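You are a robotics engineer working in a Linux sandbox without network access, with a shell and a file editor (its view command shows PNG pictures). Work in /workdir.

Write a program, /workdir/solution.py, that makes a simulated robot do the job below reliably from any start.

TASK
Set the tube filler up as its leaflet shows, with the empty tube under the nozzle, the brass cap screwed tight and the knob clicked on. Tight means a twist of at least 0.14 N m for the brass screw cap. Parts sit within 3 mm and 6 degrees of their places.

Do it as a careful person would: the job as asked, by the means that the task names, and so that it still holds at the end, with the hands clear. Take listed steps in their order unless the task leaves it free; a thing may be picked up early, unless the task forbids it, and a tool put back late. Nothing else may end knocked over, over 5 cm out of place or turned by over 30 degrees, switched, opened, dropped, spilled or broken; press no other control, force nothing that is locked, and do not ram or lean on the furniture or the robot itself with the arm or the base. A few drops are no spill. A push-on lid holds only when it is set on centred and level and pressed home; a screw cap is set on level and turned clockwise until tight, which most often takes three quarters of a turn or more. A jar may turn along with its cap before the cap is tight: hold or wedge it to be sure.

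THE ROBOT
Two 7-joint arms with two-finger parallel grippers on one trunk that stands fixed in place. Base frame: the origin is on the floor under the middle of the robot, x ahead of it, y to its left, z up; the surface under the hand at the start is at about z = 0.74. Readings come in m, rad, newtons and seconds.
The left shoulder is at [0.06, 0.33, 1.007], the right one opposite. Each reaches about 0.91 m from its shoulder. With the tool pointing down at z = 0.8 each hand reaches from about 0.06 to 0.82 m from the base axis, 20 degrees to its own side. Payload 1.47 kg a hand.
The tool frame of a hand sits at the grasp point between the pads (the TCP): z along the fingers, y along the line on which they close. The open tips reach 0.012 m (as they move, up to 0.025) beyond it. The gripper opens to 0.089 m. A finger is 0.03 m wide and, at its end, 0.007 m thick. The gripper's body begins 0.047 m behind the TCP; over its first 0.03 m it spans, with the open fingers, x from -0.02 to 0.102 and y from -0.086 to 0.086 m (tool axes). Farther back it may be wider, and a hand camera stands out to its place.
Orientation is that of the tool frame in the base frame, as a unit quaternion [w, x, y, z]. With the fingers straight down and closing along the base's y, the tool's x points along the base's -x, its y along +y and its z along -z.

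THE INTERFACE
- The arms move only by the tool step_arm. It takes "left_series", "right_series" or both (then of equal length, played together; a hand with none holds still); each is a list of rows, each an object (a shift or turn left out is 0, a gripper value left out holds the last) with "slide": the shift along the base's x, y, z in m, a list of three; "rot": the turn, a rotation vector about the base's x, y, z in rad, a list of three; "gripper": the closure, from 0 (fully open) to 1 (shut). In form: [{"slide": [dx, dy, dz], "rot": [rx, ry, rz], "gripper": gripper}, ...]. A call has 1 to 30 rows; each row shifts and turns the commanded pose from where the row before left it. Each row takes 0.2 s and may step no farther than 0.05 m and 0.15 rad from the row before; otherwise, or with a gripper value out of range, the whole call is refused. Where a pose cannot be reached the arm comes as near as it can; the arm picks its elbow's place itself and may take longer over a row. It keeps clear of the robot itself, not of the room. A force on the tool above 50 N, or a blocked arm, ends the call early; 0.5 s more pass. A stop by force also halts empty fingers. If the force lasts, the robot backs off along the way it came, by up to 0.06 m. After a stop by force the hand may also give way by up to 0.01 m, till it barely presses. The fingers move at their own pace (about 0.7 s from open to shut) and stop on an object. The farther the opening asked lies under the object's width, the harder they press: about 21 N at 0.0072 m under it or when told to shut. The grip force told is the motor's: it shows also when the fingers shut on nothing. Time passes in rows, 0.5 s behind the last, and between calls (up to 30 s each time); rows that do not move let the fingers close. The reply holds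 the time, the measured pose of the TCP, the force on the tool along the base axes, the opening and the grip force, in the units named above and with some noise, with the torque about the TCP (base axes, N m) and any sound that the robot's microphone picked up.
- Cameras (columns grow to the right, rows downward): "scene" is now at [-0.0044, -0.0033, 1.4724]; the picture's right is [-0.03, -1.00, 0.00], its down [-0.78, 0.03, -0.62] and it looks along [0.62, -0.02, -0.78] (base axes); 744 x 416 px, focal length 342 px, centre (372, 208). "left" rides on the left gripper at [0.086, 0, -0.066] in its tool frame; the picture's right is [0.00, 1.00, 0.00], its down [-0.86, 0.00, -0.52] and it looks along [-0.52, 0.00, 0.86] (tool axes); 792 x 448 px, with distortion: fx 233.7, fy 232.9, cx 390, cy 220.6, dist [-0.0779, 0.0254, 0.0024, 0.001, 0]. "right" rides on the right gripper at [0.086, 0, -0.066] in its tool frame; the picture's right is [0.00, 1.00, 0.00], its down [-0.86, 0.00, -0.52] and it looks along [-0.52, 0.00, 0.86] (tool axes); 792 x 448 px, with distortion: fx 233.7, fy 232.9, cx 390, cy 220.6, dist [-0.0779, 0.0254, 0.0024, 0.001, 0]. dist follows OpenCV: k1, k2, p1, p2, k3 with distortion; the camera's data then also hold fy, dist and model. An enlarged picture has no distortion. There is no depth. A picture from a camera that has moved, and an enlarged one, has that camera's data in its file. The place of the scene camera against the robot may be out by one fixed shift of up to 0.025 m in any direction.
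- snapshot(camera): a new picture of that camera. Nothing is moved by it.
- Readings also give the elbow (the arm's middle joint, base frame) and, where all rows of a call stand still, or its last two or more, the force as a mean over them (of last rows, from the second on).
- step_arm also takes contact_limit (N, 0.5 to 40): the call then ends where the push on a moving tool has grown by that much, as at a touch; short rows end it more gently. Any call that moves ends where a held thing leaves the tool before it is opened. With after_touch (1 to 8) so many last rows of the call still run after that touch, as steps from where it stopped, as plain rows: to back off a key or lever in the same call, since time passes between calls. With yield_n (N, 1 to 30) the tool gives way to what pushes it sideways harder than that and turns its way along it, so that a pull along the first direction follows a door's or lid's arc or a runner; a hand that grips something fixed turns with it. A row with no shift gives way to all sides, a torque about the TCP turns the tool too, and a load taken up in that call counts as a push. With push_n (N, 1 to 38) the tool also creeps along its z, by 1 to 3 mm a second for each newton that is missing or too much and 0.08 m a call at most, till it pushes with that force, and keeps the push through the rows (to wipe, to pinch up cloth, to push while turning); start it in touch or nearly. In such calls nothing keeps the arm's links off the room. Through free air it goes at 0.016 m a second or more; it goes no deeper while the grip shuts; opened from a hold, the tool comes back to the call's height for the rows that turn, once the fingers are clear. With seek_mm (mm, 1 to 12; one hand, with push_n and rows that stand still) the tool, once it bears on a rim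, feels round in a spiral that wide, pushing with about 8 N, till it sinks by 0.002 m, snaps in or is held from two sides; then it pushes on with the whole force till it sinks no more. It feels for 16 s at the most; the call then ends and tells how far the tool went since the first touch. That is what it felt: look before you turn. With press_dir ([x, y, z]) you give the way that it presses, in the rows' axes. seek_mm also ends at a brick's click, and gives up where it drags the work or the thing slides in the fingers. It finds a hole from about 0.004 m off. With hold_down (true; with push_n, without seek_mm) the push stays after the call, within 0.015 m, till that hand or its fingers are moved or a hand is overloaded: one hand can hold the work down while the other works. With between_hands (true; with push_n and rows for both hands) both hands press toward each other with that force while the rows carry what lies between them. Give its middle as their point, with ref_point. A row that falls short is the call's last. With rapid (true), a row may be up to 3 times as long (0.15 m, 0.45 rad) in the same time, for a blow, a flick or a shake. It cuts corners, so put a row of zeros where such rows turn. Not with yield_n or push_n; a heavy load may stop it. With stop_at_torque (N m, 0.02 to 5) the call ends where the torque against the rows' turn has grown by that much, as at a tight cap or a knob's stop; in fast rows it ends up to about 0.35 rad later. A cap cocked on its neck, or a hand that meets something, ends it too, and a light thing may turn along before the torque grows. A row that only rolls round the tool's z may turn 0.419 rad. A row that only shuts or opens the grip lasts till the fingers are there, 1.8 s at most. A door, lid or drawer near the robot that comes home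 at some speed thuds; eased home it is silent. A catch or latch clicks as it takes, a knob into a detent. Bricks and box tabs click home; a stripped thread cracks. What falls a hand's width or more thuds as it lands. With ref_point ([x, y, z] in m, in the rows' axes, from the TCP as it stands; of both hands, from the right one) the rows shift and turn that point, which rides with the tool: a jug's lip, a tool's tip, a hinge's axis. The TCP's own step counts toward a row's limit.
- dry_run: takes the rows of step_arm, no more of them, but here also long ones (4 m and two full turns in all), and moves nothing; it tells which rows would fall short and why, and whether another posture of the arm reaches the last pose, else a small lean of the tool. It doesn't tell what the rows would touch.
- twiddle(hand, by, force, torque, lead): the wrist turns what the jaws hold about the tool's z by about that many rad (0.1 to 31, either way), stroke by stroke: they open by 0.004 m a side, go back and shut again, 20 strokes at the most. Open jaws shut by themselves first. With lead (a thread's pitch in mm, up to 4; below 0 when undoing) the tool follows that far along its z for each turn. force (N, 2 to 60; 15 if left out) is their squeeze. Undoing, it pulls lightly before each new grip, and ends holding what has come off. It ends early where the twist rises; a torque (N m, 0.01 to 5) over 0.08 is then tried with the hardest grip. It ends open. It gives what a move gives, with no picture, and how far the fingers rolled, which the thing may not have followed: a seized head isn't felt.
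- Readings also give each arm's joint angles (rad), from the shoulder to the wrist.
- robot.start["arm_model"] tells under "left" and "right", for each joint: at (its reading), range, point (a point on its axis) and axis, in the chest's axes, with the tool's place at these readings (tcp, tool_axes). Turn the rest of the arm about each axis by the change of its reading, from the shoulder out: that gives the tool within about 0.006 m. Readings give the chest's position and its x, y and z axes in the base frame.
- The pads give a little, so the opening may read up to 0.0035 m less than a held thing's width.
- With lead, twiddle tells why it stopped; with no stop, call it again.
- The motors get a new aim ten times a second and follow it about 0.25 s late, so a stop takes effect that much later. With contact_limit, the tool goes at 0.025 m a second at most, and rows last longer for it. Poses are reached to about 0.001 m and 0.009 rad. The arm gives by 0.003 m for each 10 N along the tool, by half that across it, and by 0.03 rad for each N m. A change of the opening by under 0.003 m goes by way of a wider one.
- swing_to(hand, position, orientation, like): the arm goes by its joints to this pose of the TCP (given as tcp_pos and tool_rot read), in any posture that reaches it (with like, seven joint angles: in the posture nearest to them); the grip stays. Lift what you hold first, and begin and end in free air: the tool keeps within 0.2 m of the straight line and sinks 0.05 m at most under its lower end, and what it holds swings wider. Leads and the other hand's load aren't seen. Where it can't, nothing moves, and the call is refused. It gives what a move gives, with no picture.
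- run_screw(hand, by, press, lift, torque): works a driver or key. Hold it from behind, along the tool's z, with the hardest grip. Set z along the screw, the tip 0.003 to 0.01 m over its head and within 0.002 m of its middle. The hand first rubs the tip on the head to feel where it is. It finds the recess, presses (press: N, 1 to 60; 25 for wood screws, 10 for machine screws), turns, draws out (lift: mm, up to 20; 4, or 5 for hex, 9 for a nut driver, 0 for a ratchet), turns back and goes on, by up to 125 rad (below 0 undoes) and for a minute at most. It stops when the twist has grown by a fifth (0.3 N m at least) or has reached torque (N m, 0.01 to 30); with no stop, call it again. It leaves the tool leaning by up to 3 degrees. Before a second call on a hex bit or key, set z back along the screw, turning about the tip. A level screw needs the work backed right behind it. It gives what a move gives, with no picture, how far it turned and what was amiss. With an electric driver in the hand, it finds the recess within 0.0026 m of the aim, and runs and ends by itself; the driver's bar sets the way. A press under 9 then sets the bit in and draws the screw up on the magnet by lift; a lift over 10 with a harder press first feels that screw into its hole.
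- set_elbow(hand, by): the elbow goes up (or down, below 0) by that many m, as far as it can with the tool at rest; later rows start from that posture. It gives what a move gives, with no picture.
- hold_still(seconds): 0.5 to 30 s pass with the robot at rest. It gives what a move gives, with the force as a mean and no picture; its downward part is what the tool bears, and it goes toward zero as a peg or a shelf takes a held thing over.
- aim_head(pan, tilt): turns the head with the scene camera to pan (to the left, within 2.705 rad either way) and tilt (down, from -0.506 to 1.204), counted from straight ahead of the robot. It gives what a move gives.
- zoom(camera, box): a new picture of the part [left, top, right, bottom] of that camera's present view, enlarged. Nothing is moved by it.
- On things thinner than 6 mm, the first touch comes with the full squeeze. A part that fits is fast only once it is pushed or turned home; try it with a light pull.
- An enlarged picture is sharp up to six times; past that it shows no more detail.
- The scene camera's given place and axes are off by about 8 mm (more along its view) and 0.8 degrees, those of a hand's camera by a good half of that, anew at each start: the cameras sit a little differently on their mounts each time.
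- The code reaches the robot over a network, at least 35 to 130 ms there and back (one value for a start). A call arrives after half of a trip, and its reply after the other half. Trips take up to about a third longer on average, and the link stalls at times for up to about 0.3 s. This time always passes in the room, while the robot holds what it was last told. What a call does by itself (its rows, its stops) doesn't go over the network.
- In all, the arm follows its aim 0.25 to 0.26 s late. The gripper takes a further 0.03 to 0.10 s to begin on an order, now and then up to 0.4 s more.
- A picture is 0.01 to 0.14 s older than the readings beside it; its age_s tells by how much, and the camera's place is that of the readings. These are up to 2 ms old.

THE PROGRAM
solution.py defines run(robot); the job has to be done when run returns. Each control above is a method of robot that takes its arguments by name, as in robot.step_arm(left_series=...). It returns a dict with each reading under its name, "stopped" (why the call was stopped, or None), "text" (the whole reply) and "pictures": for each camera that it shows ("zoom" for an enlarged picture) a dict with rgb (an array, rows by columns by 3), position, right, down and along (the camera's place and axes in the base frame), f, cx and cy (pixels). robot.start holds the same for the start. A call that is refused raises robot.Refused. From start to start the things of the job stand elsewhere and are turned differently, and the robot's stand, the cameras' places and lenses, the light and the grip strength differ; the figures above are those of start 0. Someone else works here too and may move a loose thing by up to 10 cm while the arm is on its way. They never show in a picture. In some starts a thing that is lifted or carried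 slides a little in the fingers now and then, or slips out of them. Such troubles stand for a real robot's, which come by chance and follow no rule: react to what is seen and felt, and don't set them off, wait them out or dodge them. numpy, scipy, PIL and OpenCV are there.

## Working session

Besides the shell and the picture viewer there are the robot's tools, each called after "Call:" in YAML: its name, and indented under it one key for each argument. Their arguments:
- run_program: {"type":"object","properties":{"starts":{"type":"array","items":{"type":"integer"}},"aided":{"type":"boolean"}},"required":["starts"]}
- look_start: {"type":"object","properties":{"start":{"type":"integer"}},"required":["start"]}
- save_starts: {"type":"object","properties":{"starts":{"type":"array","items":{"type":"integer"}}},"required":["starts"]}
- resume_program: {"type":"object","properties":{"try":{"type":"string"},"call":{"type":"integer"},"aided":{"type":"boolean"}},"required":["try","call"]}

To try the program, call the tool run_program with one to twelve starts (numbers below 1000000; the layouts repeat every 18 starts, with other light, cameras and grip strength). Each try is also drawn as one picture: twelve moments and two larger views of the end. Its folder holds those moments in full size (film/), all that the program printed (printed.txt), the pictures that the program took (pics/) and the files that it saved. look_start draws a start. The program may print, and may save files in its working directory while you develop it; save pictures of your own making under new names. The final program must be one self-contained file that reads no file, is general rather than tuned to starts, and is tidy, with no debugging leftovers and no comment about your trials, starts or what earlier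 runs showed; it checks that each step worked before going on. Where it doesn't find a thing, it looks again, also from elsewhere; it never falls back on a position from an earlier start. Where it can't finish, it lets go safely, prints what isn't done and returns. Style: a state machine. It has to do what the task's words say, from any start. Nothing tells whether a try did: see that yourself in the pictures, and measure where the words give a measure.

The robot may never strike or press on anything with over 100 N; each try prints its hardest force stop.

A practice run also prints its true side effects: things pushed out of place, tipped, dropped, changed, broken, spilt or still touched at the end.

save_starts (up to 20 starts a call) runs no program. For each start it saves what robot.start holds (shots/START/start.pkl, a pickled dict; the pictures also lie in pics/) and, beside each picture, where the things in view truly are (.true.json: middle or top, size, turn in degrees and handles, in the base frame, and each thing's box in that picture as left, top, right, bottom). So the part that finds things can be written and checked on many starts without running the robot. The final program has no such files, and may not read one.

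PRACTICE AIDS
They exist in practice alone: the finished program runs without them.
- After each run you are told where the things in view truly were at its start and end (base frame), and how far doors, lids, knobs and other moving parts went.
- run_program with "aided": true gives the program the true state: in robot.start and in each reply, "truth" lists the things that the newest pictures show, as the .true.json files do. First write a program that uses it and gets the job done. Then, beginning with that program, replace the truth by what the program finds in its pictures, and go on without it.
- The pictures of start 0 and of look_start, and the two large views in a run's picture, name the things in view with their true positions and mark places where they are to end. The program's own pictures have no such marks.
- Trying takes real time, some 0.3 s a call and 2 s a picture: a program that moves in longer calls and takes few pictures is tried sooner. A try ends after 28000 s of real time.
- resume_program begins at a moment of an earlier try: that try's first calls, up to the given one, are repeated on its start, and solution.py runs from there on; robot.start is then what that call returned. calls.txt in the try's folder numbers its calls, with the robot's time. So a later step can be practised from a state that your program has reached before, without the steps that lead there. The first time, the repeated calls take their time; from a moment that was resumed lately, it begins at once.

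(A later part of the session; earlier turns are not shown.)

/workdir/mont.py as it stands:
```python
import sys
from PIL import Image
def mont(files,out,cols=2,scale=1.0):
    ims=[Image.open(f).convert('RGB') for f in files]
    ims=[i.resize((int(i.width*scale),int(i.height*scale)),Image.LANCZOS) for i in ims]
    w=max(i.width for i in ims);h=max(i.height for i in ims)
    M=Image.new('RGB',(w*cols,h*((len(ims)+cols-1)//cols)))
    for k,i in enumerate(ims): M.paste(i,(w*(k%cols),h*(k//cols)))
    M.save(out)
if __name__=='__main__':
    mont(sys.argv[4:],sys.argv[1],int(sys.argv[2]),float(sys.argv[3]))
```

```bash
cd /workdir && cat dev/chain_test.py && cat dev/tools.py && cat dev/drops.py && cat dev/trace.py && cat /tmp/sub.py
```

```text
"""Offline: from a random fallen pose, how many regrasps until the part can be fitted."""
from dev.slot_test import *
RUNS=sorted(glob.glob('runs/019_start*'))+['runs/026_start38','runs/026_start39','runs/026_start40']+['runs/026_start36']
def state_for(run,part):
    for f in sorted(glob.glob(run+'/state_*_examine.pkl')):
        if pickle.load(open(f,'rb'))['part']==part.name: return f
def sample2(name,seed):
    part=BY[name]; rng=np.random.default_rng([seed,PARTS.index(part),7]); f=None; k=seed
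    while not f: f=state_for(RUNS[k%len(RUNS)],part); k+=1
    j=job_at(f); b,room=j.body,j.room
    a,c=room.where[part][0],room.where[BASE][0]
    for h in SIDE: quiet(b,h,parked(h),.08)
    while True:
        tilt=rng.choice([t for t in part.rests if t>.1] or [0]); yaw=rng.uniform(0,2*np.pi)
        xy=(a+(c-a)*rng.uniform(.1,1)+rng.normal(0,.06,3))*(1,1,0)
        pose=shifted(part.resting(spin(yaw)@turn([0,tilt,0]),TABLE_Z),xy)
        ok=lambda p: free(room,part,p) and not part.holds(room.clutter,p,.004).any() and p[0][0]<.78
        if not ok(pose): continue
        d=spin(yaw+np.pi/2)[:,0]*.002
        for k in range(int(rng.uniform(0,40)) if np.sin(tilt)>.99 else 0):
            if not ok(shifted(pose,d)): break
            pose=shifted(pose,d)
        room.where[part]=pose; return j,room,part
def chain(room,part):
    steps=[]; tried=[]
    for k in range(8):
        g=room.plan(part,[])
        if g:
            steps.append('%s%.0f(l%.1f b%.0f)'%(g.hand[0],g.merit,angle_between(g.tool[1][:,2],-UP),g.kind[3]*1000))
            pose=room.where.pop(part)
            if room.fitting(g.hand,part,g.held): return steps+['FIT']
            s=room.staging(g.hand,part,g.held,part.rests)
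            if s: room.used_spots.append(part.middle(s[1])*(1,1,0))
            room.where[part]=s[1] if s else pose; steps.append('->%.0f@%s'%(np.degrees(tilt_of(room.where[part])),(room.where[part][0][:2]*100).round().astype(int)))
            continue
        push=room.plan_push(part,tried)
        if not push or push.merit<GOOD_PUSH:
            n=next((p for p in room.neighbours(part,PARTS[PARTS.index(part)+1:]) if room.plan(p,[],to_fit=False)),None)
            if n: del room.where[n]; steps.append('aside '+n.name[-4:]); continue
        if not push: return steps+['STUCK']
        tried.append(push); steps.append('push%.0f/%.0fmm'%(push.merit,length(push.shift)*1000)); room.where[part]=shifted(room.where[part],push.shift)
    return steps+['FAIL']
if __name__=='__main__':
    for name in sys.argv[1].split(','):
        name=next(p.name for p in PARTS if p.name.endswith(name))
        for seed in range(int(sys.argv[2]),int(sys.argv[3])):
            j,room,part=sample2(name,seed); p=room.where[part]; t=time.time()
            print(name[-6:],seed,(p[0][:2]*100).round(),'tilt',ps(p).split('tilt')[1],' '.join(chain(room,part)),'t%.0f'%(time.time()-t),flush=True)
import sys,pickle,time,json,glob; sys.path.insert(0,'/workdir')
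import importlib,types
S=types.ModuleType('S'); sys.modules['S']=S
exec(compile(''.join(open(f).read() for f in sorted(glob.glob('/workdir/src/[a-z]_*.py'))),'/workdir/all.py','exec'),S.__dict__)
globals().update({k:v for k,v in S.__dict__.items() if not k.startswith('__')})
from PIL import Image
np.set_printoptions(precision=3,suppress=True,linewidth=200)
def truth(s):
    T={}
    for c in ['scene','left','right']:
        for t in json.load(open(f'/workdir/shots/{s%18}/pics/000_{c}.true.json'))['things']: T[t['name']]=np.array(t['centre'])
    T['empty tube']=T['empty paint tube']; T['base']=T['yoke']-[0.05,0.178,0]; T['rack']=T['empty tube']-[0,0.032,0]
    return T
def paint(img,view,thing,pose,col=(0,255,0),n=64,blockers=()):
    p,t,seen=outline(view,thing,pose,n,blockers)
    for u in np.round(view.project(p[seen])).astype(int): img[u[1],u[0]]=col
    return img

import glob, os
BY={t.name:t for t in [BASE,RACK,BATTENS,*PARTS]}
def load(path,mount=None):
    """A saved view; with mount, remounted from the nominal camera pose."""
    d=pickle.load(open(path,'rb'))
    bl=[(fingers(d['gap'])+HAND_BODY,d['tool'])] if d['tool'] is not None else []
    v=View(d,d['pose'] if mount is None else compose(d['tool'],HAND_CAMERA),np.zeros(6) if mount is None else mount,bl)
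    v.d=d; v.where={BY[k]:p for k,p in d['where'].items()}; v.name=os.path.basename(path)[:-4]
    return v
def state_at(run,call):
    fs=sorted(glob.glob(f'{run}/state_*.pkl')); f=[x for x in fs if int(os.path.basename(x)[6:10])<=call][-1]
    return pickle.load(open(f,'rb'))
def ps(p): return 'None' if p is None else f"{np.round(p[0]*1000,1)} tilt {np.degrees(tilt_of(p)):.1f} az {np.degrees(np.arctan2(p[1][1,2],p[1][0,2]) if np.sin(tilt_of(p))>.1 else yaw_of(p[1])):.0f}"
def draw(v,items,blockers=(),label=''):
    img=v.rgb.copy()
    for th,pose in items:
        p,t,seen=outline(v,th,pose,64,blockers)
        for u in np.round(v.project(p[seen])).astype(int): img[u[1],u[0]]=(0,255,0)
    cv2.putText(img,label or getattr(v,'name',''),(5,15),0,.5,(255,255,0)); return img
def sheet(imgs,cols,path='/tmp/m.png',scale=1):
    imgs=[cv2.resize(cv2.resize(i,(792,448)),None,fx=scale,fy=scale,interpolation=cv2.INTER_AREA) for i in imgs]
    while len(imgs)%cols: imgs.append(imgs[0]*0)
    cv2.imwrite(path,np.vstack([np.hstack(imgs[i:i+cols]) for i in range(0,len(imgs),cols)])[...,::-1])
MOUNTS=pickle.load(open('/workdir/dev/mounts.pkl','rb'))
def loadc(path):
    run=os.path.dirname(path); cam=pickle.load(open(path,'rb'))['camera']
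    return load(path,MOUNTS[run][cam]) if run in MOUNTS and cam in SIDE else load(path)
def job_at(path):
    """A Job restored from a state file (no robot)."""
    st=pickle.load(open(path,'rb')); n=int(os.path.dirname(path).split('start')[1])
    class R: start=pickle.load(open(f'/workdir/shots/{n%18}/start.pkl','rb'))
    j=Job(R); j.room.where={BY[k]:p for k,p in st['where'].items()}; j.room.clutter=st['clutter'].astype(float); j.body.mounts=st['mounts']
    j.fitted=[BY[k] for k in st['fitted']]; j.part=BY.get(st['part']); j.goal=st['goal']; j.grasp=st['grasp'] and Grasp(**st['grasp']); j.body.readings=dict(R.start)
    return j
def put_hand(j,hand,tool,gap):
    x,y,z,w=Rotation.from_matrix(tool[1]).as_quat(); r=j.body.readings
    r[hand+'_tcp_pos']=tool[0]; r[hand+'_tool_rot']=[w,x,y,z]; r[hand+'_finger_gap']=gap; r[hand+'_joint angles']=j.body.arms[hand].solve(tool)
def topdown(j,tools=(),shift=None,half=.16,px=448):
    r=j.room; c=j.part.middle(r.where[j.part]); img=np.full((px,792,3),255,np.uint8); k=px/2/half
    def dots(P,col=None):
        for p in P[np.argsort(P[:,2])]:
            h=np.clip((p[2]-TABLE_Z)/.06,0,1); cv2.circle(img,(int(396-(p[1]-c[1])*k),int(px/2-(p[0]-c[0])*k)),2,col or (int(200-200*h),)*2+(int(200-50*h),),-1)
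    dots(r.cloud(j.part)); dots(placed(j.part.skin,r.where[j.part]),(0,170,0))
    if shift is not None: dots(placed(j.part.skin[::4],r.where[j.part])+shift,(120,230,120))
    for t,gap in tools: dots(placed(np.vstack([b.skin() for b in fingers(gap)[0::4]+fingers(gap)[1::4]])[::3],t),(230,0,0))
    return img


# ================= development only: drops each part once, to practise the recovery
DROPPED=set(); SEED=[1]; DROP_PARTS=PARTS; TILTED=0.25
_carry=Job.carry
def carry(self):
    part,body,g=self.part,self.body,self.grasp
    if part in DROPPED or part not in DROP_PARTS: return _carry(self)
    DROPPED.add(part); rng=np.random.default_rng([PARTS.index(part),SEED[0],int(abs(body.robot.start['left_tcp_pos'][0])*1e4),int(abs(body.robot.start['right_tcp_pos'][1])*1e4)])
    here=compose(body.pose(g.hand),g.held); seat=self.room.seat(part); opened={'gripper':float(np.clip(1-(part.width+.012)/FULL_GAP,0,1))}
    if rng.random()>TILTED:
        fitting=self.room.fitting(g.hand,part,g.held)
        if not fitting: return _carry(self)
        over=shifted(fitting[1],UP*(part.entry-part.seat+HOVER)); paths,_=self.room.way(g.hand,compose(over,invert(g.held)),(part,g.held))
        poses=[body.pose(g.hand)]
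        for p in paths:
            n=paces(p,STEP,TURN_STEP); poses+=[p(t) for t in np.arange(1,n+1)/n]
        k=int(rng.integers(0,max(len(poses)-1,1))); poses=poses[:k+4]
        rows=[{"slide":(b[0]-a[0]).tolist(),"rot":rotvec(b[1]@a[1].T).tolist()} for a,b in zip(poses,poses[1:])]
        rows[min(k,len(rows)-1)].update(opened); log('   DROP',part.name,ps(compose(poses[k],g.held)),k)
        body.rows(g.hand,rows); body.call('hold_still',seconds=1.0); return _carry(self)
    for k in range(60):
        tilt=rng.uniform(0.3,1.0); a=rng.uniform(0,2*np.pi); R=turn([tilt*np.cos(a),tilt*np.sin(a),0])@here[1]
        t=rng.uniform(0.1,1.0); xy=(here[0]+(seat[0]-here[0])*t+rng.normal(0,.02,3))*(1,1,0)
        pose=shifted(part.resting(R,TABLE_Z+rng.uniform(.04,.1)+k*.003),xy); tool=compose(pose,invert(g.held))
        q=body.arms[g.hand].solve(tool)
        if q is not None and posture_cost(q)<1 and self.room.leeway(g.hand,tool,self.room.cloud(),(part,g.held))>.02: break
    else: return _carry(self)
    self.go(g.hand,tool); log('   DROP',part.name,ps(pose))
    body.rows(g.hand,[opened])
    body.call('hold_still',seconds=1.0)
carry.__name__='carry'; Job.carry=carry


# ================= development tracing (not part of the final program)
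import pickle, time, traceback, functools
LOG=open('log.txt','w'); np.set_printoptions(precision=2,suppress=True,linewidth=220)
JOB=[None]; VIEWS=[]; STATE=['']; NC=[0]
def log(*a): print(*a,file=LOG,flush=True)
def ps(p): return 'None' if p is None else f"{p[0]*1000} tilt {np.degrees(tilt_of(p)):.1f} az {np.degrees(np.arctan2(p[1][1,2],p[1][0,2]) if np.sin(tilt_of(p))>.1 else yaw_of(p[1])):.0f}"
_call=Body.call
def call(self,name,**k):
    NC[0]+=1
    try: return _call(self,name,**k)
    finally:
        r=self.readings
        if name not in('zoom','snapshot'):
            hs=[h for h in SIDE if h+'_series' in k or k.get('hand')==h]
            extra=[l[:90] for l in r['text'].split('\n') if not l.startswith(('left','right','chest','head ','clock'))]
            opts={a:b for a,b in k.items() if a in('contact_limit','push_n','seek_mm','by')}
            for h in hs: log(f"      #{NC[0]} {r['clock']} {name} {h[0]} n{len(k.get(h+'_series',[]))}",opts or '',np.array(r[h+'_tcp_pos'])*1000,'F',r[h+'_ft_force'],'gap',r[h+'_finger_gap'],r[h+'_grasp_force'],'q',np.round(self.joints(h)[2:],1),extra or '')
            if name=='twiddle': log('   twiddle keys',[(a,r[a]) for a in r if not a.startswith(('left','right','chest','head ','text','pictures'))])
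Body.call=call
class Rec: pass
_zoom=Body.zoom
def zoom(self,camera,box):
    v=_zoom(self,camera,box); j=JOB[0]; r=Rec(); r.v,r.items,r.cam=v,[],camera
    r.name=f"v{len(VIEWS):03d}_{STATE[0]}_{j.part.name.split()[-1] if j.part else ''}"; v.rec=r
    r.d=dict(rgb=v.rgb,f=v.f,cx=v.centre[0]+.5,cy=v.centre[1]+.5,camera=camera,call=NC[0],tool=self.pose(camera) if camera in SIDE else None,gap=self.gap(camera) if camera in SIDE else None,where={t.name:p for t,p in j.room.where.items()})
    r.where=dict(j.room.where); VIEWS.append(r); return v
Body.zoom=zoom
def flush():
    for r in VIEWS:
        if r.v is None: continue
        v=r.v; img=v.rgb.copy(); where=r.where if r.cam in SIDE else JOB[0].room.where
        for th,pose in r.items or list(where.items()):
            p,t,seen=outline(v,th,pose,48,[(o.solids,q) for o,q in where.items() if o is not th])
            for u in np.round(v.project(p[seen])).astype(int): img[u[1],u[0]]=(0,255,0)
        cv2.putText(img,r.name,(5,15),0,.5,(255,255,0)); cv2.imwrite(r.name+'.jpg',img[...,::-1],[1,92])
        pickle.dump(dict(r.d,pose=(v.eye,v.R),items=[(t.name,p) for t,p in r.items]),open(r.name+'.pkl','wb')); r.v=r.d=None
def dump(j):
    N=lambda t: t and t.name
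    return dict(where={t.name:p for t,p in j.room.where.items()},clutter=j.room.clutter.astype(np.float32),mounts=j.body.mounts,cal=j.calibrated,fitted=[t.name for t in j.fitted],upset=[t.name for t in j.upset],
        first={t.name:p for t,p in j.earlier_places.items()},box=j.bench_box,tight=j.cap_tight,part=N(j.part),grasp=j.grasp and dict(j.grasp.__dict__),goal=j.goal,carried={h:p.name for h,p in j.body.carried.items()})
def traced(name,after=None):
    f=getattr(Job,name)
    @functools.wraps(f)
    def g(self,*a,**k):
        JOB[0]=self
        if not after:
            flush(); STATE[0]=name; log(f"== {name} {self.part and self.part.name} #{NC[0]} t={self.body.readings['clock']} cpu={time.process_time():.0f}")
            pickle.dump(dump(self),open(f'state_{NC[0]:04d}_{name}.pkl','wb'))
        try: r=f(self,*a,**k)
        except Trouble as t:
            if not after: log('!! TROUBLE',t)
            raise
        if after: after(self,r,*a)
        return r
    setattr(Job,name,g)
for n in 'find_base calibrate choose survey examine look_for study plan_grasp make_room push_free take carry insert press_on release accept put_aside tighten recover give_up finish'.split(): traced(n)
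sc=lambda j,v,p,t=None: round(score(v,t or j.part,p,j.room.blockers(t or j.part)),2)
def a_rec(j,r,views,bel):
    for v in views: v.rec.items.append((j.part,r or bel))
    log('   recognise',[v.rec.name[:4] for v in views],r and [sc(j,v,r) for v in views],ps(r),'believed',ps(bel))
traced('recognise',a_rec)
def a_conf(j,r,v,bel):
    v.rec.items.append((j.part,r or bel)); log('   confirm',v.rec.name[:4],r and sc(j,v,r),ps(r),'believed',ps(bel))
traced('confirm',a_conf)
def a_sight(j,r):
    v=VIEWS[-1].v; p=compose(j.body.pose(j.grasp.hand),j.grasp.held); v.rec.items+=[(j.part,p)]+[(t,shifted(j.room.where[t],r)) for t in [BASE]+j.fitted]
    log('   sight',v.rec.name[:4],sc(j,v,p),'held',j.grasp.held[0]*1000,'slid',(j.grasp.held[0]-j.grasp.taken[0])*1000,'pose',ps(p),'stack',r*1000)
traced('sight',a_sight)
traced('lower',lambda j,r: log('   lower',r,'height %.1f'%(j.height()*1000),(compose(j.body.pose(j.grasp.hand),j.grasp.held)[0]-j.goal[0])[:2]*1000))
traced('locate',lambda j,r,v,things: things and log('   locate',v.rec.name[:4],{t.name.split()[-1]:(j.room.where[t][0]*1000).round().tolist()+[round(score(v,t,j.room.where[t]),2)] if t in j.room.where else None for t in things}))
traced('matches',lambda j,r,v,*a: log('   matches',v.rec.name[:4],[(ps(p),sc(j,v,p)) for p in r[:4]]))
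traced('changes',lambda j,r,v,*a: log('   changes',[(p*1000).round() for p in r[:5]]))
traced('calibrate_hand',lambda j,r,h: log('   calibrated',h,ps(r),j.body.mounts[h]*1000))
def a_in(j,r,p):
    if STATE[0]=='release':
        v=VIEWS[-1].v; v.rec.items.append((j.part,p)); log('   placed',v.rec.name[:4],r,sc(j,v,p),(p[0]-j.room.seat(j.part)[0])*1000,'tilt %.1f'%np.degrees(tilt_of(p)))
traced('in_place',a_in)
def a_reach(j,r,part,g,*a):
    v=VIEWS[-1].v
    if v: v.rec.items.append((part,j.room.where[part]))
    log('   reached',part.name,g.hand,'kind',g.kind,'lean %.2f'%angle_between(g.tool[1][:,2],-UP),'yaw %.2f'%yaw_of(g.tool[1]@DOWN),'merit %.1f'%g.merit,ps(j.room.where[part]),v and sc(j,v,j.room.where[part],part),'held',g.held[0]*1000)
traced('reach_round',a_reach)
def run(robot):
    j=Job(robot); JOB[0]=j
    try: j.run()
    except Exception: log(traceback.format_exc()); print(traceback.format_exc()[-600:])
    flush(); log('END',j.body.readings['clock'],time.process_time(),{t.name:ps(p) for t,p in j.room.where.items() if t is CAP},dict(setbacks=sum(j.setbacks.values())))
_pp=Room.plan_push
def plan_push(self,part,tried):
    r=_pp(self,part,tried); log('   push',r and (r.hand,r.first[0]*1000,r.last[0]*1000,r.shift*1000,r.first[1][:,2],round(r.merit,1))); return r
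Room.plan_push=plan_push

def sub(path, old, new):
    s=open(path).read(); assert s.count(old)==1,(path,old,s.count(old)); open(path,'w').write(s.replace(old,new))
A,B,C,D,J=[f'/workdir/src/{n}.py' for n in ('a_head','b_vision','c_motion','d_plan','e_job')]
```

```bash
cd /workdir && grep -n "TROUBLE\|DROP" runs/027_start46/log.txt | cut -c1-200 | head -70
```

```text
44:   DROP tube socket [554.37 -31.9  866.5 ] tilt 0.6 az -26 10
73:!! TROUBLE something is in the way at the tube socket
97:!! TROUBLE something is in the way at the tube socket
125:!! TROUBLE something is in the way at the tube socket
151:!! TROUBLE something is in the way at the tube socket
270:   DROP empty tube [534.   -49.73 875.17] tilt 0.0 az -14 11
366:   DROP yoke [579.17  98.9  884.2 ] tilt 0.6 az 0 5
437:   DROP brass nozzle [495.36 128.71 855.46] tilt 52.5 az 50
467:!! TROUBLE the brass nozzle is not between the fingers
492:!! TROUBLE the brass nozzle is not between the fingers
514:!! TROUBLE the brass nozzle is not between the fingers
539:!! TROUBLE the brass nozzle is not between the fingers
564:!! TROUBLE the brass nozzle is not between the fingers
588:!! TROUBLE the brass nozzle is not between the fingers
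612:!! TROUBLE the brass nozzle is not between the fingers
748:   DROP steel barrel [393.35  88.47 788.47] tilt 0.0 az -0 2
814:   DROP piston [406.34 -72.94 779.1 ] tilt 0.0 az 0 0
906:!! TROUBLE the right hand was stopped in row 9 (right hand): the arm was blocked; the commanded pose is now the measured one
930:!! TROUBLE the right hand was stopped in row 9 (right hand): the arm was blocked; the commanded pose is now the measured one
955:!! TROUBLE the right hand was stopped in row 9 (right hand): the arm was blocked; the commanded pose is now the measured one
979:!! TROUBLE the right hand was stopped in row 9 (right hand): the arm was blocked; the commanded pose is now the measured one
1004:!! TROUBLE the right hand was stopped in row 9 (right hand): the arm was blocked (forearm on something outside); the commanded pose is now the measured one
1030:!! TROUBLE the right hand was stopped in row 9 (right hand): the arm was blocked; the commanded pose is now the measured one
1054:!! TROUBLE the right hand was stopped in row 9 (right hand): the arm was blocked (forearm on something outside); the commanded pose is now the measured one
1078:!! TROUBLE the right hand was stopped in row 9 (right hand): the arm was blocked; the commanded pose is now the measured one
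1102:!! TROUBLE the right hand was stopped in row 9 (right hand): the arm was blocked; the commanded pose is now the measured one
1127:!! TROUBLE the right hand was stopped in row 9 (right hand): the arm was blocked; the commanded pose is now the measured one
1152:!! TROUBLE the right hand was stopped in row 9 (right hand): the arm was blocked; the commanded pose is now the measured one
1178:!! TROUBLE the right hand was stopped in row 9 (right hand): the arm was blocked; the commanded pose is now the measured one
1202:!! TROUBLE the right hand was stopped in row 9 (right hand): the arm was blocked (forearm on something outside); the commanded pose is now the measured one
1227:!! TROUBLE the right hand was stopped in row 9 (right hand): the arm was blocked; the commanded pose is now the measured one
1254:!! TROUBLE the right hand was stopped in row 9 (right hand): the arm was blocked (forearm on something outside); the commanded pose is now the measured one
```

```bash
cd /workdir && sed -n '44,100p;150,200p' runs/027_start46/log.txt | cut -c1-230
```

```text
   DROP tube socket [554.37 -31.9  866.5 ] tilt 0.6 az -26 10
      #55 131.2 step_arm l n13  [535.3 -49.9 865.8] F [1.0, -0.7, -0.7] gap 0.0441 0.2 q [ 0.6  1.6 -0.4  1.1 -1.5] ['heard: thud']
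== recover tube socket #55 t=131.2 cpu=32
      #56 133.6 step_arm l n9  [534.2 -47.7 934.1] F [-0.4, 0.8, 0.5] gap 0.0441 0.1 q [ 0.6  1.5 -0.3  1.2 -1.5] 
      #57 135.2 step_arm l n5  [ 535.3  -48.5 1021.1] F [0.7, 0.1, -0.2] gap 0.0441 0.1 q [ 0.6  1.2 -0.3  1.4 -1.5] 
      #58 141.6 step_arm l n29  [ 279.8  518.3 1018.2] F [-1.0, -0.1, 0.7] gap 0.0441 0.0 q [-0.1  2.5 -0.1  1.3 -2.2] 
      #59 142.4 step_arm l n1  [ 280.   520.3 1019.2] F [-0.8, 0.8, 1.1] gap 0.0441 0.2 q [-0.1  2.5 -0.1  1.3 -2.2] 
== choose tube socket #59 t=142.4 cpu=32
== survey tube socket #59 t=142.4 cpu=32
== look_for tube socket #60 t=142.4 cpu=32
   changes [array([731., 101.,   0.]), array([625.,  83.,   0.])]
   matches v012 [('[715.95  79.06 756.  ] tilt 90.0 az 89', 0.63), ('[716.14  79.12 756.  ] tilt 90.0 az 89', 0.63), ('[716.18 121.93 756.  ] tilt 90.0 az -90', 0.6), ('[716.46 121.99 756.  ] tilt 90.0 az -90', 0.6)]
== study tube socket #61 t=142.4 cpu=34
      #62 151.4 step_arm l n30  [ 670.7  179.2 1025.5] F [1.1, -0.6, 0.0] gap 0.0441 0.0 q [ 0.6  1.6 -0.3  1.   1.8] 
      #63 152.4 step_arm l n2  [ 676.9  152.1 1020.7] F [0.7, -0.4, -0.2] gap 0.0441 0.0 q [ 0.6  1.5 -0.3  1.   2. ] 
      #64 154.4 step_arm l n7  [678.1 151.3 884.3] F [-0.2, 0.1, -0.4] gap 0.0441 0.0 q [ 0.5  1.7 -0.4  0.7  2.1] 
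      #65 155.8 step_arm l n1  [678.3 151.2 885.1] F [0.7, -0.1, -1.2] gap 0.089 0.1 q [ 0.5  1.7 -0.4  0.7  2.1] 
      #68 158.1 step_arm l n2  [678.1 152.  922.5] F [0.3, 0.1, -0.7] gap 0.089 0.1 q [ 0.6  1.7 -0.3  0.7  2.1] 
      #69 164.7 step_arm l n30  [679.1  74.5 923.6] F [0.5, 0.1, 0.2] gap 0.089 0.2 q [ 1.   1.5 -0.9  1.  -0.7] 
      #70 165.5 step_arm l n1  [679.   74.4 923.6] F [0.3, 0.4, -0.9] gap 0.089 0.2 q [ 1.   1.5 -0.9  1.  -0.7] 
      #71 166.4 step_arm l n1  [676.6  74.9 892.4] F [-0.1, -0.9, 0.6] gap 0.089 0.0 q [ 1.   1.6 -0.9  0.9 -0.7] 
   recognise ['v013', 'v014'] [0.76, 0.86] [721.04  80.14 756.  ] tilt 90.0 az 88 believed [715.95  79.06 756.  ] tilt 90.0 az 89
== plan_grasp tube socket #73 t=167.5 cpu=36
== take tube socket #73 t=167.5 cpu=75
      #74 198.8 step_arm l n1  [676.4  74.9 892.2] F [-0.6, 0.0, 0.2] gap 0.0499 0.0 q [ 1.   1.6 -0.9  0.9 -0.7] 
      #75 201.2 step_arm l n9  [703.  108.5 892.9] F [0.8, -0.1, 0.0] gap 0.0499 0.1 q [ 1.   1.4 -0.9  1.  -0.8] 
      #76 202.2 step_arm l n2  [704.6 109.6 842. ] F [-0.3, 0.2, -0.1] gap 0.0499 0.1 q [ 0.9  1.5 -1.   1.  -0.7] 
      #77 205.4 step_arm l n13 {'contact_limit': 4} [713.1 110.6 801.6] F [-0.2, 0.1, 0.0] gap 0.0499 0.1 q [ 0.9  1.4 -1.   0.9 -0.7] 
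      #78 208.0 step_arm l n9 {'contact_limit': 4} [716.7 109.9 775.4] F [-0.9, -0.8, 0.8] gap 0.0499 0.1 q [ 0.8  1.4 -1.   0.9 -0.7] ['stopped in row 9 (left hand): the force on the tool changed by as much as was asked; the c']
!! TROUBLE something is in the way at the tube socket
== recover tube socket #78 t=208.0 cpu=75
      #79 210.4 step_arm l n9  [705.  109.5 845.5] F [0.3, -0.2, 0.1] gap 0.0499 0.0 q [ 0.9  1.5 -0.9  0.9 -0.7] 
      #80 212.6 step_arm l n8  [ 703.2  110.3 1019. ] F [0.2, -0.5, -0.1] gap 0.0499 0.0 q [ 1.   1.2 -0.8  1.3 -0.9] 
      #81 218.6 step_arm l n27  [ 281.5  520.4 1019.5] F [-0.2, -0.2, -0.1] gap 0.0499 0.1 q [ 0.3  2.5  0.2  1.4 -2.5] 
      #82 219.9 swing_to l n0  [ 279.4  520.  1019.9] F [-0.5, 0.6, 0.1] gap 0.0499 0.0 q [-0.   2.5 -0.   1.3 -2.3] 
== choose tube socket #82 t=219.9 cpu=75
== survey tube socket #82 t=219.9 cpu=75
== study tube socket #83 t=219.9 cpu=75
      #84 226.7 step_arm l n28  [ 683.7  105.1 1022.2] F [-0.2, 0.9, -0.3] gap 0.0499 0.1 q [ 0.4  0.7 -0.3  1.6 -2.7] 
      #85 228.7 step_arm l n7  [695.  101.7 872.6] F [0.3, -1.0, -0.1] gap 0.0499 0.0 q [ 0.4  1.1 -0.3  1.2 -2.7] 
      #86 229.5 step_arm l n1  [695.9 100.8 873. ] F [-0.2, -0.5, -0.4] gap 0.0499 0.2 q [ 0.4  1.1 -0.3  1.2 -2.7] 
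      #87 230.7 step_arm l n1  [695.9 100.8 873. ] F [0.3, -0.6, 0.5] gap 0.0888 0.0 q [ 0.4  1.1 -0.3  1.2 -2.7] 
      #90 232.7 step_arm l n1  [695.9  99.5 876.5] F [0.4, -0.1, 0.7] gap 0.0888 0.0 q [ 0.4  1.1 -0.3  1.2 -2.7] 
      #91 239.4 step_arm l n30  [730.4 106.9 875.5] F [-0.8, -0.1, 0.5] gap 0.0888 0.1 q [-0.2  1.2  0.1  1.   0.2] 
      #92 240.2 step_arm l n1  [731.4 106.3 875.9] F [0.4, -0.2, 0.4] gap 0.0888 0.2 q [-0.2  1.1  0.1  1.   0.2] 
   recognise ['v016', 'v017'] [0.49, 0.74] [720.95  80.69 756.08] tilt 87.0 az 87 believed [721.04  80.14 756.  ] tilt 90.0 az 88
== plan_grasp tube socket #94 t=241.3 cpu=80
== take tube socket #94 t=241.3 cpu=130
      #95 272.6 step_arm l n1  [730.9 106.9 875.8] F [-0.8, -0.3, -0.6] gap 0.05 0.0 q [-0.2  1.2  0.2  1.   0.2] 
      #96 276.6 step_arm l n17  [707.2 105.7 875.6] F [0.6, 0.2, 0.7] gap 0.05 0.0 q [-0.5  0.8  0.2  1.4  1.8] 
      #97 277.6 step_arm l n2  [720.6 100.7 840.5] F [0.5, 0.3, 0.6] gap 0.05 0.1 q [-0.4  0.7  0.2  1.4  1.8] 
      #98 280.8 step_arm l n13 {'contact_limit': 4} [722.9 103.6 798.6] F [-0.2, 0.4, -0.2] gap 0.05 0.1 q [-0.4  0.8  0.3  1.3  1.8] 
      #99 282.6 step_arm l n9 {'contact_limit': 4} [723.  104.2 789.8] F [0.9, 0.2, 0.0] gap 0.05 0.1 q [-0.4  0.8  0.3  1.2  1.8] ['stopped in row 6 (left hand): the force on the tool changed by as much as was asked; the c']
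!! TROUBLE something is in the way at the tube socket
== recover tube socket #99 t=282.6 cpu=130
      #100 285.0 step_arm l n9  [722.4  96.6 860.6] F [-0.4, -0.1, 0.2] gap 0.05 0.0 q [-0.4  0.6  0.2  1.5  1.8] 
      #101 287.2 step_arm l n8  [ 664.3  116.3 1017.8] F [-0.1, -0.5, 0.1] gap 0.05 0.0 q [-0.5  0.9  0.2  1.6  1.8] 
      #147 439.7 step_arm l n10 {'contact_limit': 4} [722.3 103.7 787.8] F [-0.4, 0.5, -0.1] gap 0.05 0.0 q [ 0.1  1.  -0.1  1.1 -1.2] ['stopped in row 7 (left hand): the force on the tool changed by as much as was asked; the c']
!! TROUBLE something is in the way at the tube socket
== recover tube socket #147 t=439.7 cpu=225
      #148 442.1 step_arm l n9  [722.4 101.  856.6] F [-0.1, -1.0, 0.6] gap 0.05 0.1 q [ 0.1  0.8 -0.1  1.3 -1.2] 
      #149 444.3 step_arm l n8  [ 678.7  117.9 1020.4] F [-0.1, 0.2, -0.2] gap 0.05 0.2 q [ 0.1  0.8 -0.1  1.6 -1.2] 
      #150 450.1 step_arm l n26  [ 277.6  522.2 1020.6] F [0.0, 0.2, 0.0] gap 0.05 0.0 q [-0.3  2.5 -0.2  1.4 -2.1] 
      #151 450.9 step_arm l n1  [ 280.9  518.5 1019.5] F [-0.3, -0.2, -0.3] gap 0.05 0.1 q [-0.3  2.5 -0.2  1.4 -2.1] 
      #152 452.1 swing_to l n0  [ 279.9  519.6 1019.6] F [-0.1, -0.7, 0.3] gap 0.05 0.1 q [-0.   2.5 -0.   1.3 -2.3] 
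== choose tube socket #152 t=452.1 cpu=225
== survey tube socket #152 t=452.1 cpu=225
== study tube socket #153 t=452.1 cpu=225
      #154 458.7 step_arm l n28  [ 683.3  104.8 1019.1] F [-0.5, -0.2, -0.1] gap 0.05 0.2 q [ 0.4  0.7 -0.3  1.6 -2.7] 
      #155 460.7 step_arm l n7  [696.2  99.7 874.5] F [-0.1, 0.4, -0.2] gap 0.05 0.1 q [ 0.4  1.1 -0.3  1.2 -2.7] 
      #156 461.9 step_arm l n1  [696.3  99.8 875. ] F [0.9, 0.2, 0.5] gap 0.089 0.1 q [ 0.4  1.1 -0.3  1.2 -2.7] 
      #159 469.9 step_arm l n30  [729.  108.8 875.5] F [0.1, 0.1, -0.4] gap 0.089 0.1 q [-0.2  1.2  0.1  1.   0.2] 
      #160 470.6 step_arm l n1  [728.9 109.7 875.8] F [0.5, 1.5, -0.6] gap 0.089 0.0 q [-0.2  1.2  0.1  1.   0.2] 
      #161 471.4 step_arm l n1  [730.8 106.4 875.3] F [-0.1, 0.1, 0.6] gap 0.089 0.1 q [-0.2  1.2  0.1  1.   0.3] 
   recognise ['v025', 'v026'] [0.62, 0.62] [721.14  80.06 756.  ] tilt 90.0 az 88 believed [721.04  80.18 756.  ] tilt 90.0 az 88
== plan_grasp tube socket #163 t=472.5 cpu=231
== take tube socket #163 t=472.5 cpu=277
      #164 503.8 step_arm l n1  [730.9 106.5 875.5] F [0.2, -0.9, -0.1] gap 0.0495 0.0 q [-0.2  1.2  0.1  1.   0.3] 
      #165 508.1 step_arm l n18  [705.5 107.9 875.4] F [0.1, 0.1, 0.0] gap 0.0495 0.0 q [ 0.1  1.5 -0.2  0.8 -1.1] 
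      #166 509.1 step_arm l n2  [704.9 111.6 843.5] F [-0.4, 0.2, -0.2] gap 0.0495 0.1 q [ 0.1  1.5 -0.2  0.7 -1.1] 
      #167 509.9 step_arm l n1  [704.6 108.4 842. ] F [0.0, -0.4, 0.2] gap 0.0495 0.1 q [ 0.1  1.5 -0.2  0.7 -1.1] 
      #168 513.0 step_arm l n13 {'contact_limit': 4} [711.6 109.8 801.4] F [-0.1, -0.9, -0.5] gap 0.0495 0.1 q [ 0.1  1.5 -0.2  0.6 -1.1] 
      #169 515.5 step_arm l n9 {'contact_limit': 4} [716.5 109.1 773.6] F [-0.2, -0.9, -0.3] gap 0.0495 0.0 q [ 0.1  1.5 -0.2  0.6 -1.1] 
      #172 517.5 step_arm l n1 {'contact_limit': 4} [717.4 107.2 774.6] F [-0.4, 0.1, 0.0] gap 0.0495 0.0 q [ 0.1  1.5 -0.2  0.6 -1.1] 
   reached tube socket left kind ('left', np.float64(-1.57), np.float64(0.029), np.float64(0.006), 0, 0) lean 0.26 yaw 1.54 merit 15.3 [720.96  79.38 756.63] tilt 90.0 az 88 0.77 held [29.   0.  18.7]
      #173 519.2 step_arm l n1  [717.4 107.4 774.6] F [0.0, 0.6, -0.5] gap 0.0321 27.3 q [ 0.1  1.5 -0.2  0.6 -1.1] 
      #175 523.5 step_arm l n13 {'contact_limit': 15} [716.3 107.6 815.1] F [0.2, 0.5, -0.3] gap 0.0321 27.5 q [ 0.1  1.5 -0.2  0.7 -1.1] 
== carry tube socket #175 t=523.5 cpu=277
== put_aside tube socket #175 t=523.5 cpu=277
      #176 525.1 step_arm l n2  [715.8 109.  860.2] F [-0.3, -1.2, -1.0] gap 0.0321 27.8 q [ 0.1  1.4 -0.2  0.8 -1.1] 
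      #177 528.3 step_arm l n13  [586.4 334.2 800.4] F [-0.1, -1.1, -1.3] gap 0.0321 27.4 q [ 0.   2.  -0.   0.7 -1.1] 
      #178 529.1 step_arm l n1  [587.4 336.1 805. ] F [-0.4, -0.5, 0.0] gap 0.0321 27.7 q [ 0.   2.  -0.   0.7 -1.1] 
   sight v028 0.63 held [26.95  0.07 19.27] slid [-0.91  0.    0.85] pose [600.56 312.59 785.5 ] tilt 90.3 az 119 stack [0. 0. 0.]
      #181 533.2 step_arm l n12 {'contact_limit': 3} [587.7 337.1 775.5] F [0.7, 0.4, 0.8] gap 0.0321 27.2 q [-0.   2.   0.   0.7 -1.1] ['stopped in row 10 (left hand): the force on the tool changed by as much as was asked; the ']
      #182 534.2 step_arm l n1  [587.6 337.1 775.4] F [-0.1, 0.2, -0.7] gap 0.0439 0.0 q [-0.   2.   0.   0.7 -1.1] 
      #183 536.6 step_arm l n9  [587.6 335.2 844.8] F [-0.3, -0.1, 0.1] gap 0.0439 0.0 q [-0.   2.   0.   0.8 -1.1] 
== study tube socket #183 t=536.6 cpu=278
      #184 537.7 step_arm l n1  [587.8 333.7 874.3] F [-0.5, 0.1, -0.3] gap 0.0439 0.0 q [-0.   1.9 -0.   0.9 -1.1] 
      #185 541.1 step_arm l n14  [572.2 315.6 873.4] F [1.0, -0.7, -0.1] gap 0.0439 0.0 q [ 0.2  2.  -0.1  0.9 -2.3] 
      #186 541.9 step_arm l n1  [572.4 314.  873.5] F [-0.2, 0.4, -0.8] gap 0.0439 0.1 q [ 0.2  2.  -0.   0.9 -2.3] 
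      #187 543.1 step_arm l n1  [572.8 313.9 873.8] F [-0.4, 0.9, -0.1] gap 0.0888 0.0 q [ 0.2  2.  -0.   0.9 -2.3] 
      #190 550.9 step_arm l n30  [588.3 348.3 873.3] F [-0.4, -0.1, -0.1] gap 0.0888 0.0 q [-0.2  1.9  0.1  0.9  0.7] 
      #191 553.1 step_arm l n8  [591.6 355.6 873.2] F [0.4, 0.8, 1.4] gap 0.0888 0.1 q [-0.3  1.9  0.1  0.9  1.4] 
   recognise ['v029', 'v030'] [0.53, 0.71] [603.16 315.21 756.  ] tilt 90.0 az 120 believed [601.01 313.83 756.04] tilt 90.1 az 120
== plan_grasp tube socket #193 t=554.2 cpu=283
== take tube socket #193 t=554.2 cpu=286
      #194 563.2 step_arm l n1  [591.7 355.4 873.3] F [0.0, -0.2, 0.0] gap 0.0502 0.0 q [-0.3  1.9  0.1  0.9  1.4] 
      #195 569.7 step_arm l n29  [565.9 380.4 873.3] F [0.0, 0.4, -0.1] gap 0.0502 0.1 q [ 0.1  2.2  1.1  1.  -2.3] 
```

```bash
cd /workdir && sed -n '437,495p;612,660p' runs/027_start46/log.txt | cut -c1-230 | grep -v "^      #"; sed -n '875,912p' runs/027_start46/log.txt | cut -c1-230
```

```text
   DROP brass nozzle [495.36 128.71 855.46] tilt 52.5 az 50
== recover brass nozzle #424 t=1110.4 cpu=496
== choose brass nozzle #429 t=1126.4 cpu=496
== survey brass nozzle #429 t=1126.4 cpu=496
   locate v067 {'barrel': [391.0, 86.0, 740.0, 0.65]}
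== look_for brass nozzle #430 t=1126.4 cpu=497
   changes [array([410.,  94.,   0.]), array([421., 233.,   0.])]
   matches v068 [('[446.55 113.27 742.25] tilt 48.5 az 165', 0.49), ('[443.97 133.38 742.25] tilt 48.5 az -151', 0.49), ('[440.25 139.26 742.25] tilt 48.5 az -137', 0.46), ('[428.93 125.99 775.85] tilt 48.5 az -149', 0.38)]
== study brass nozzle #431 t=1126.4 cpu=499
   recognise ['v069', 'v070'] [0.85, 0.78] [434.74 119.84 780.6 ] tilt 180.0 az 180 believed [446.55 113.27 742.25] tilt 48.5 az 165
== plan_grasp brass nozzle #441 t=1148.8 cpu=502
== take brass nozzle #441 t=1148.8 cpu=535
!! TROUBLE the brass nozzle is not between the fingers
== recover brass nozzle #449 t=1192.4 cpu=535
== choose brass nozzle #452 t=1202.5 cpu=535
== survey brass nozzle #452 t=1202.5 cpu=535
== study brass nozzle #453 t=1202.5 cpu=535
   recognise ['v073', 'v074'] [0.89, 0.79] [434.47 119.66 780.6 ] tilt 180.0 az 180 believed [434.74 119.84 780.6 ] tilt 180.0 az 180
== plan_grasp brass nozzle #465 t=1225.8 cpu=536
== take brass nozzle #465 t=1225.8 cpu=571
!! TROUBLE the brass nozzle is not between the fingers
== recover brass nozzle #473 t=1268.7 cpu=571
!! TROUBLE the brass nozzle is not between the fingers
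== recover brass nozzle #588 t=1647.4 cpu=728
== choose brass nozzle #592 t=1657.8 cpu=728
== survey brass nozzle #592 t=1657.8 cpu=728
== study brass nozzle #593 t=1657.8 cpu=728
   recognise ['v097', 'v098'] [0.89, 0.75] [434.75 119.8  780.6 ] tilt 180.0 az 180 believed [434.67 119.74 780.6 ] tilt 180.0 az 180
== plan_grasp brass nozzle #604 t=1680.1 cpu=729
== take brass nozzle #604 t=1680.1 cpu=758
   reached brass nozzle right kind ('right', np.float64(-3.14), np.float64(0.029), np.float64(0.01), 0, 0) lean 0.00 yaw 0.00 merit 16.2 [434.59 120.17 780.94] tilt 180.0 az 180 0.8 held [  0.     0.   -16.44]
== carry brass nozzle #619 t=1743.1 cpu=758
== put_aside brass nozzle #619 t=1743.1 cpu=758
   sight v100 0.79 held [  0.01   0.34 -16.24] slid [-0.1   0.16  0.  ] pose [ 588.71 -239.84  810.64] tilt 179.5 az -0 stack [0. 0. 0.]
== study brass nozzle #628 t=1761.1 cpu=760
      #842 2303.5 step_arm l n1 {'contact_limit': 4} [503.6 293.  768.7] F [0.2, -0.2, 0.4] gap 0.0302 0.0 q [ 0.2  2.3 -0.1  0.5  0.4] 
   reached piston left kind ('left', np.float64(-1.77), np.float64(0.07), np.float64(0.005), 0, 0) lean 0.00 yaw -2.89 merit 18.3 [569.09 310.66 761.63] tilt 101.3 az -165 0.85 held [68.64 -0.    6.35]
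      #843 2304.8 step_arm l n1  [502.8 293.1 768.5] F [-0.4, -0.6, 0.0] gap 0.0118 23.1 q [ 0.2  2.3 -0.1  0.5  0.4] 
      #845 2309.1 step_arm l n13 {'contact_limit': 15} [502.4 293.  807.2] F [-0.8, 0.3, -0.8] gap 0.0118 22.9 q [ 0.2  2.3 -0.1  0.6  0.4] 
== carry piston #845 t=2309.1 cpu=960
== put_aside piston #845 t=2309.1 cpu=960
      #846 2314.1 step_arm l n19  [484.4 304.6 806.1] F [1.1, -0.2, -0.6] gap 0.0118 23.2 q [ 0.   2.4 -0.   0.6  2.2] 
      #847 2314.8 step_arm l n1  [483.  305.5 799.5] F [0.3, 0.5, -1.8] gap 0.0118 23.1 q [ 0.   2.4 -0.   0.6  2.2] 
   sight v132 0.73 held [69.38 -0.04  7.27] slid [ 0.94  0.   -0.  ] pose [448.42 365.7  792.43] tilt 101.4 az -60 stack [0. 0. 0.]
      #850 2319.2 step_arm l n13 {'contact_limit': 3} [484.8 303.9 768.5] F [0.5, 0.3, 0.8] gap 0.0118 23.4 q [ 0.   2.4 -0.   0.5  2.2] ['stopped in row 12 (left hand): the force on the tool changed by as much as was asked; the '
      #851 2320.7 step_arm l n1  [483.7 304.8 768.2] F [0.3, 0.1, -0.3] gap 0.024 0.0 q [ 0.   2.4 -0.   0.5  2.2] 
      #852 2323.1 step_arm l n9  [485.8 305.5 838.6] F [0.2, -0.5, -0.5] gap 0.024 0.1 q [ 0.   2.4 -0.   0.7  2.2] 
== study piston #852 t=2323.1 cpu=961
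      #853 2324.3 step_arm l n2  [484.1 306.  874.5] F [0.3, -0.1, -0.2] gap 0.024 0.0 q [ 0.   2.3 -0.   0.8  2.2] 
      #854 2330.9 step_arm l n30  [456.3 321.2 876.8] F [0.5, -0.7, 0.2] gap 0.024 0.0 q [-0.1  2.4 -0.   0.8 -1. ] 
      #855 2334.1 step_arm l n13  [443.3 325.8 876.5] F [-1.3, -0.3, -0.2] gap 0.024 0.1 q [-0.2  2.5 -0.   0.8 -2.3] 
      #856 2335.3 step_arm l n1  [443.3 325.8 876.4] F [0.3, 0.7, -0.1] gap 0.0888 0.0 q [-0.2  2.5 -0.   0.8 -2.3] 
      #859 2343.1 step_arm l n30  [458.  363.9 876.4] F [0.2, 0.2, -1.3] gap 0.0888 0.2 q [-0.   2.4  0.   0.8  0.7] 
      #860 2345.3 step_arm l n8  [460.1 372.8 876.1] F [0.6, 0.0, -0.6] gap 0.0888 0.0 q [0.  2.4 0.  0.8 1.5] 
      #861 2346.1 step_arm l n1  [461.7 370.6 876. ] F [0.5, 0.4, -0.2] gap 0.0888 0.0 q [0.  2.4 0.  0.8 1.5] 
   recognise ['v133', 'v134'] [0.68, 0.87] [450.45 363.98 761.77] tilt 101.3 az -60 believed [450.22 364.1  761.73] tilt 101.4 az -60
== plan_grasp piston #863 t=2347.2 cpu=961
== take piston #863 t=2347.2 cpu=962
      #864 2350.0 step_arm r n1  [ 279.5 -519.8 1019.6] F [0.2, 0.2, -0.3] gap 0.0297 0.0 q [ 0.   2.5  0.   1.3 -2.3] 
      #865 2352.0 step_arm l n7  [ 463.8  371.2 1020.7] F [0.5, -0.5, -0.6] gap 0.0888 0.0 q [0.  2.1 0.  1.2 1.5] 
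      #866 2358.6 step_arm l n30  [ 280.6  520.4 1017.6] F [0.5, 0.2, -0.1] gap 0.0888 0.0 q [-0.7  2.4 -0.5  1.5 -1.7] 
      #867 2359.4 step_arm l n1  [ 279.7  520.7 1019. ] F [0.2, 0.7, -0.3] gap 0.0888 0.1 q [-0.7  2.4 -0.5  1.5 -1.8] 
      #868 2361.2 swing_to l n0  [ 280.2  519.8 1019.6] F [-0.1, 0.3, -0.6] gap 0.0888 0.1 q [-0.   2.5 -0.   1.3 -2.3] 
      #869 2368.0 step_arm r n30  [ 609.9   38.  1055.2] F [-0.1, -0.4, 0.4] gap 0.0297 0.1 q [ 0.5  1.3  0.6  1.2 -1.7] 
      #870 2370.6 step_arm r n9  [ 515.7  251.  1021.8] F [-0.6, -0.2, -0.8] gap 0.0297 0.1 q [ 0.6  0.9  0.6  1.2 -1.6] 
      #871 2372.9 step_arm r n9  [514.9 252.8 845.7] F [0.4, -0.8, 0.0] gap 0.0297 0.1 q [ 0.6  1.   0.6  1.  -1.8] ['the right forearm leant on something, up to 17 N', 'stops so far: 1', 'stopped in row 9 (right hand): the arm wa
!! TROUBLE the right hand was stopped in row 9 (right hand): the arm was blocked; the commanded pose is now the measured one
== recover piston #871 t=2372.9 cpu=962
      #872 2375.3 step_arm r n9  [537.4 214.2 890.4] F [0.2, -0.1, 0.0] gap 0.0297 0.1 q [ 0.6  1.1  0.6  1.1 -1.8] ['stops so far: 1']
      #873 2377.3 step_arm r n7  [ 536.5  215.3 1019.9] F [-0.1, -0.6, 0.1] gap 0.0297 0.0 q [ 0.7  1.   0.5  1.2 -1.6] ['stops so far: 1']
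      #874 2383.9 step_arm r n30  [ 369.  -485.2 1038. ] F [-0.8, 0.1, 0.5] gap 0.0297 0.1 q [ 0.   2.3  0.1  1.3 -2.2] ['stops so far: 1']
      #875 2385.5 step_arm r n5  [ 280.8 -520.  1020. ] F [0.5, -0.3, 0.1] gap 0.0297 0.0 q [-0.1  2.5 -0.   1.3 -2.2] ['stops so far: 1']
== choose piston #875 t=2385.5 cpu=962
```

```bash
cd /workdir && sed -n '455,468p;480,493p' runs/027_start46/log.txt | cut -c1-230; ls runs/027_start46 | grep -E "v07[0-9]|v01[3-7]" | grep jpg; python3 mont.py /tmp/m.png 2 1 runs/027_start46/v013*.jpg runs/027_start46/v016*.jpg runs/027_start46/v069*.jpg runs/027_start46/v071*.jpg runs/027_start46/v075*.jpg runs/027_start46/v079*.jpg
```

```text
      #435 1139.3 step_arm l n1  [425.7 137.  865.5] F [1.1, -0.5, -0.3] gap 0.0637 0.1 q [1.5 2.3 1.  1.2 1.3] 
      #436 1140.5 step_arm l n1  [425.6 136.9 865.6] F [0.7, 1.0, 0.0] gap 0.089 0.0 q [1.5 2.3 1.  1.2 1.3] 
      #439 1147.7 step_arm l n27  [438.5 106.4 864.3] F [0.6, -0.2, 0.1] gap 0.089 0.1 q [ 1.7  2.3  0.4  0.8 -0.5] 
   recognise ['v069', 'v070'] [0.85, 0.78] [434.74 119.84 780.6 ] tilt 180.0 az 180 believed [446.55 113.27 742.25] tilt 48.5 az 165
== plan_grasp brass nozzle #441 t=1148.8 cpu=502
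== take brass nozzle #441 t=1148.8 cpu=535
      #442 1179.9 step_arm l n1  [438.6 106.4 864.4] F [-0.1, -0.4, 0.3] gap 0.0696 0.0 q [ 1.7  2.3  0.4  0.8 -0.5] 
      #443 1183.9 step_arm l n17  [463.7 121.  864.1] F [-0.1, -0.2, 0.2] gap 0.0696 0.0 q [ 2.1  1.7  0.7  1.7 -0.1] 
      #444 1184.7 step_arm l n1  [466.1 118.6 837.6] F [-0.4, 0.1, 0.6] gap 0.0698 0.0 q [ 2.1  1.7  0.7  1.7 -0.1] 
      #445 1185.5 step_arm l n1  [465.  119.4 835.1] F [0.0, -1.2, -1.1] gap 0.0698 0.1 q [ 2.1  1.7  0.7  1.7 -0.1] 
      #446 1188.7 step_arm l n13 {'contact_limit': 4} [449.2 118.8 799.5] F [0.3, -0.2, 0.2] gap 0.0698 0.1 q [ 2.1  1.8  0.8  1.6 -0.1] 
      #447 1191.3 step_arm l n10 {'contact_limit': 4} [439.  119.6 772.6] F [0.9, 0.3, 0.5] gap 0.0698 0.1 q [ 2.1  1.8  0.8  1.5 -0.1] 
!! TROUBLE the brass nozzle is not between the fingers
== recover brass nozzle #449 t=1192.4 cpu=535
      #461 1222.3 step_arm l n30  [435.1  94.6 928.1] F [-0.2, 0.5, 0.1] gap 0.0889 0.2 q [ 1.3  2.2  0.6  1.  -1.1] 
      #462 1223.9 step_arm l n5  [435.8  92.  869.4] F [-1.1, -0.2, -1.2] gap 0.0889 0.0 q [ 1.7  2.3  0.5  0.9 -1.3] 
      #463 1224.8 step_arm l n1  [434.3  95.1 869.3] F [0.2, 1.5, 0.6] gap 0.0889 0.1 q [ 1.7  2.3  0.5  0.9 -1.3] 
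   recognise ['v073', 'v074'] [0.89, 0.79] [434.47 119.66 780.6 ] tilt 180.0 az 180 believed [434.74 119.84 780.6 ] tilt 180.0 az 180
== plan_grasp brass nozzle #465 t=1225.8 cpu=536
== take brass nozzle #465 t=1225.8 cpu=571
      #466 1256.9 step_arm l n1  [434.   95.1 869. ] F [-0.3, 0.2, 0.0] gap 0.0698 0.1 q [ 1.7  2.3  0.5  0.9 -1.3] 
      #467 1260.4 step_arm l n14  [409.7 105.5 868.5] F [0.5, 0.1, -0.6] gap 0.0698 0.0 q [ 1.3  2.5  0.1  0.6 -2. ] 
      #468 1261.4 step_arm l n2  [408.8 106.7 838. ] F [1.0, 0.1, 0.1] gap 0.0698 0.0 q [ 1.5  2.5  0.1  0.5 -2. ] 
      #469 1262.2 step_arm l n1  [411.2 104.8 834.8] F [-0.3, -0.7, 0.9] gap 0.0698 0.1 q [ 1.6  2.5  0.1  0.5 -2. ] 
      #470 1265.2 step_arm l n12 {'contact_limit': 4} [417.7 109.7 796.2] F [0.6, -0.3, -0.9] gap 0.0698 0.0 q [ 1.9  2.5  0.1  0.4 -2. ] 
      #471 1267.6 step_arm l n9 {'contact_limit': 4} [422.5 113.  769.1] F [0.2, -0.2, -0.6] gap 0.0698 0.1 q [ 2.1  2.5  0.2  0.3 -2.1] 
!! TROUBLE the brass nozzle is not between the fingers
== recover brass nozzle #473 t=1268.7 cpu=571
v013_study_socket.jpg
v014_study_socket.jpg
v015_survey_socket.jpg
v016_study_socket.jpg
v017_study_socket.jpg
v070_study_nozzle.jpg
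v071_take_nozzle.jpg
v072_survey_nozzle.jpg
v073_study_nozzle.jpg
v074_study_nozzle.jpg
v075_take_nozzle.jpg
v076_survey_nozzle.jpg
v077_study_nozzle.jpg
v078_study_nozzle.jpg
v079_take_nozzle.jpg
```

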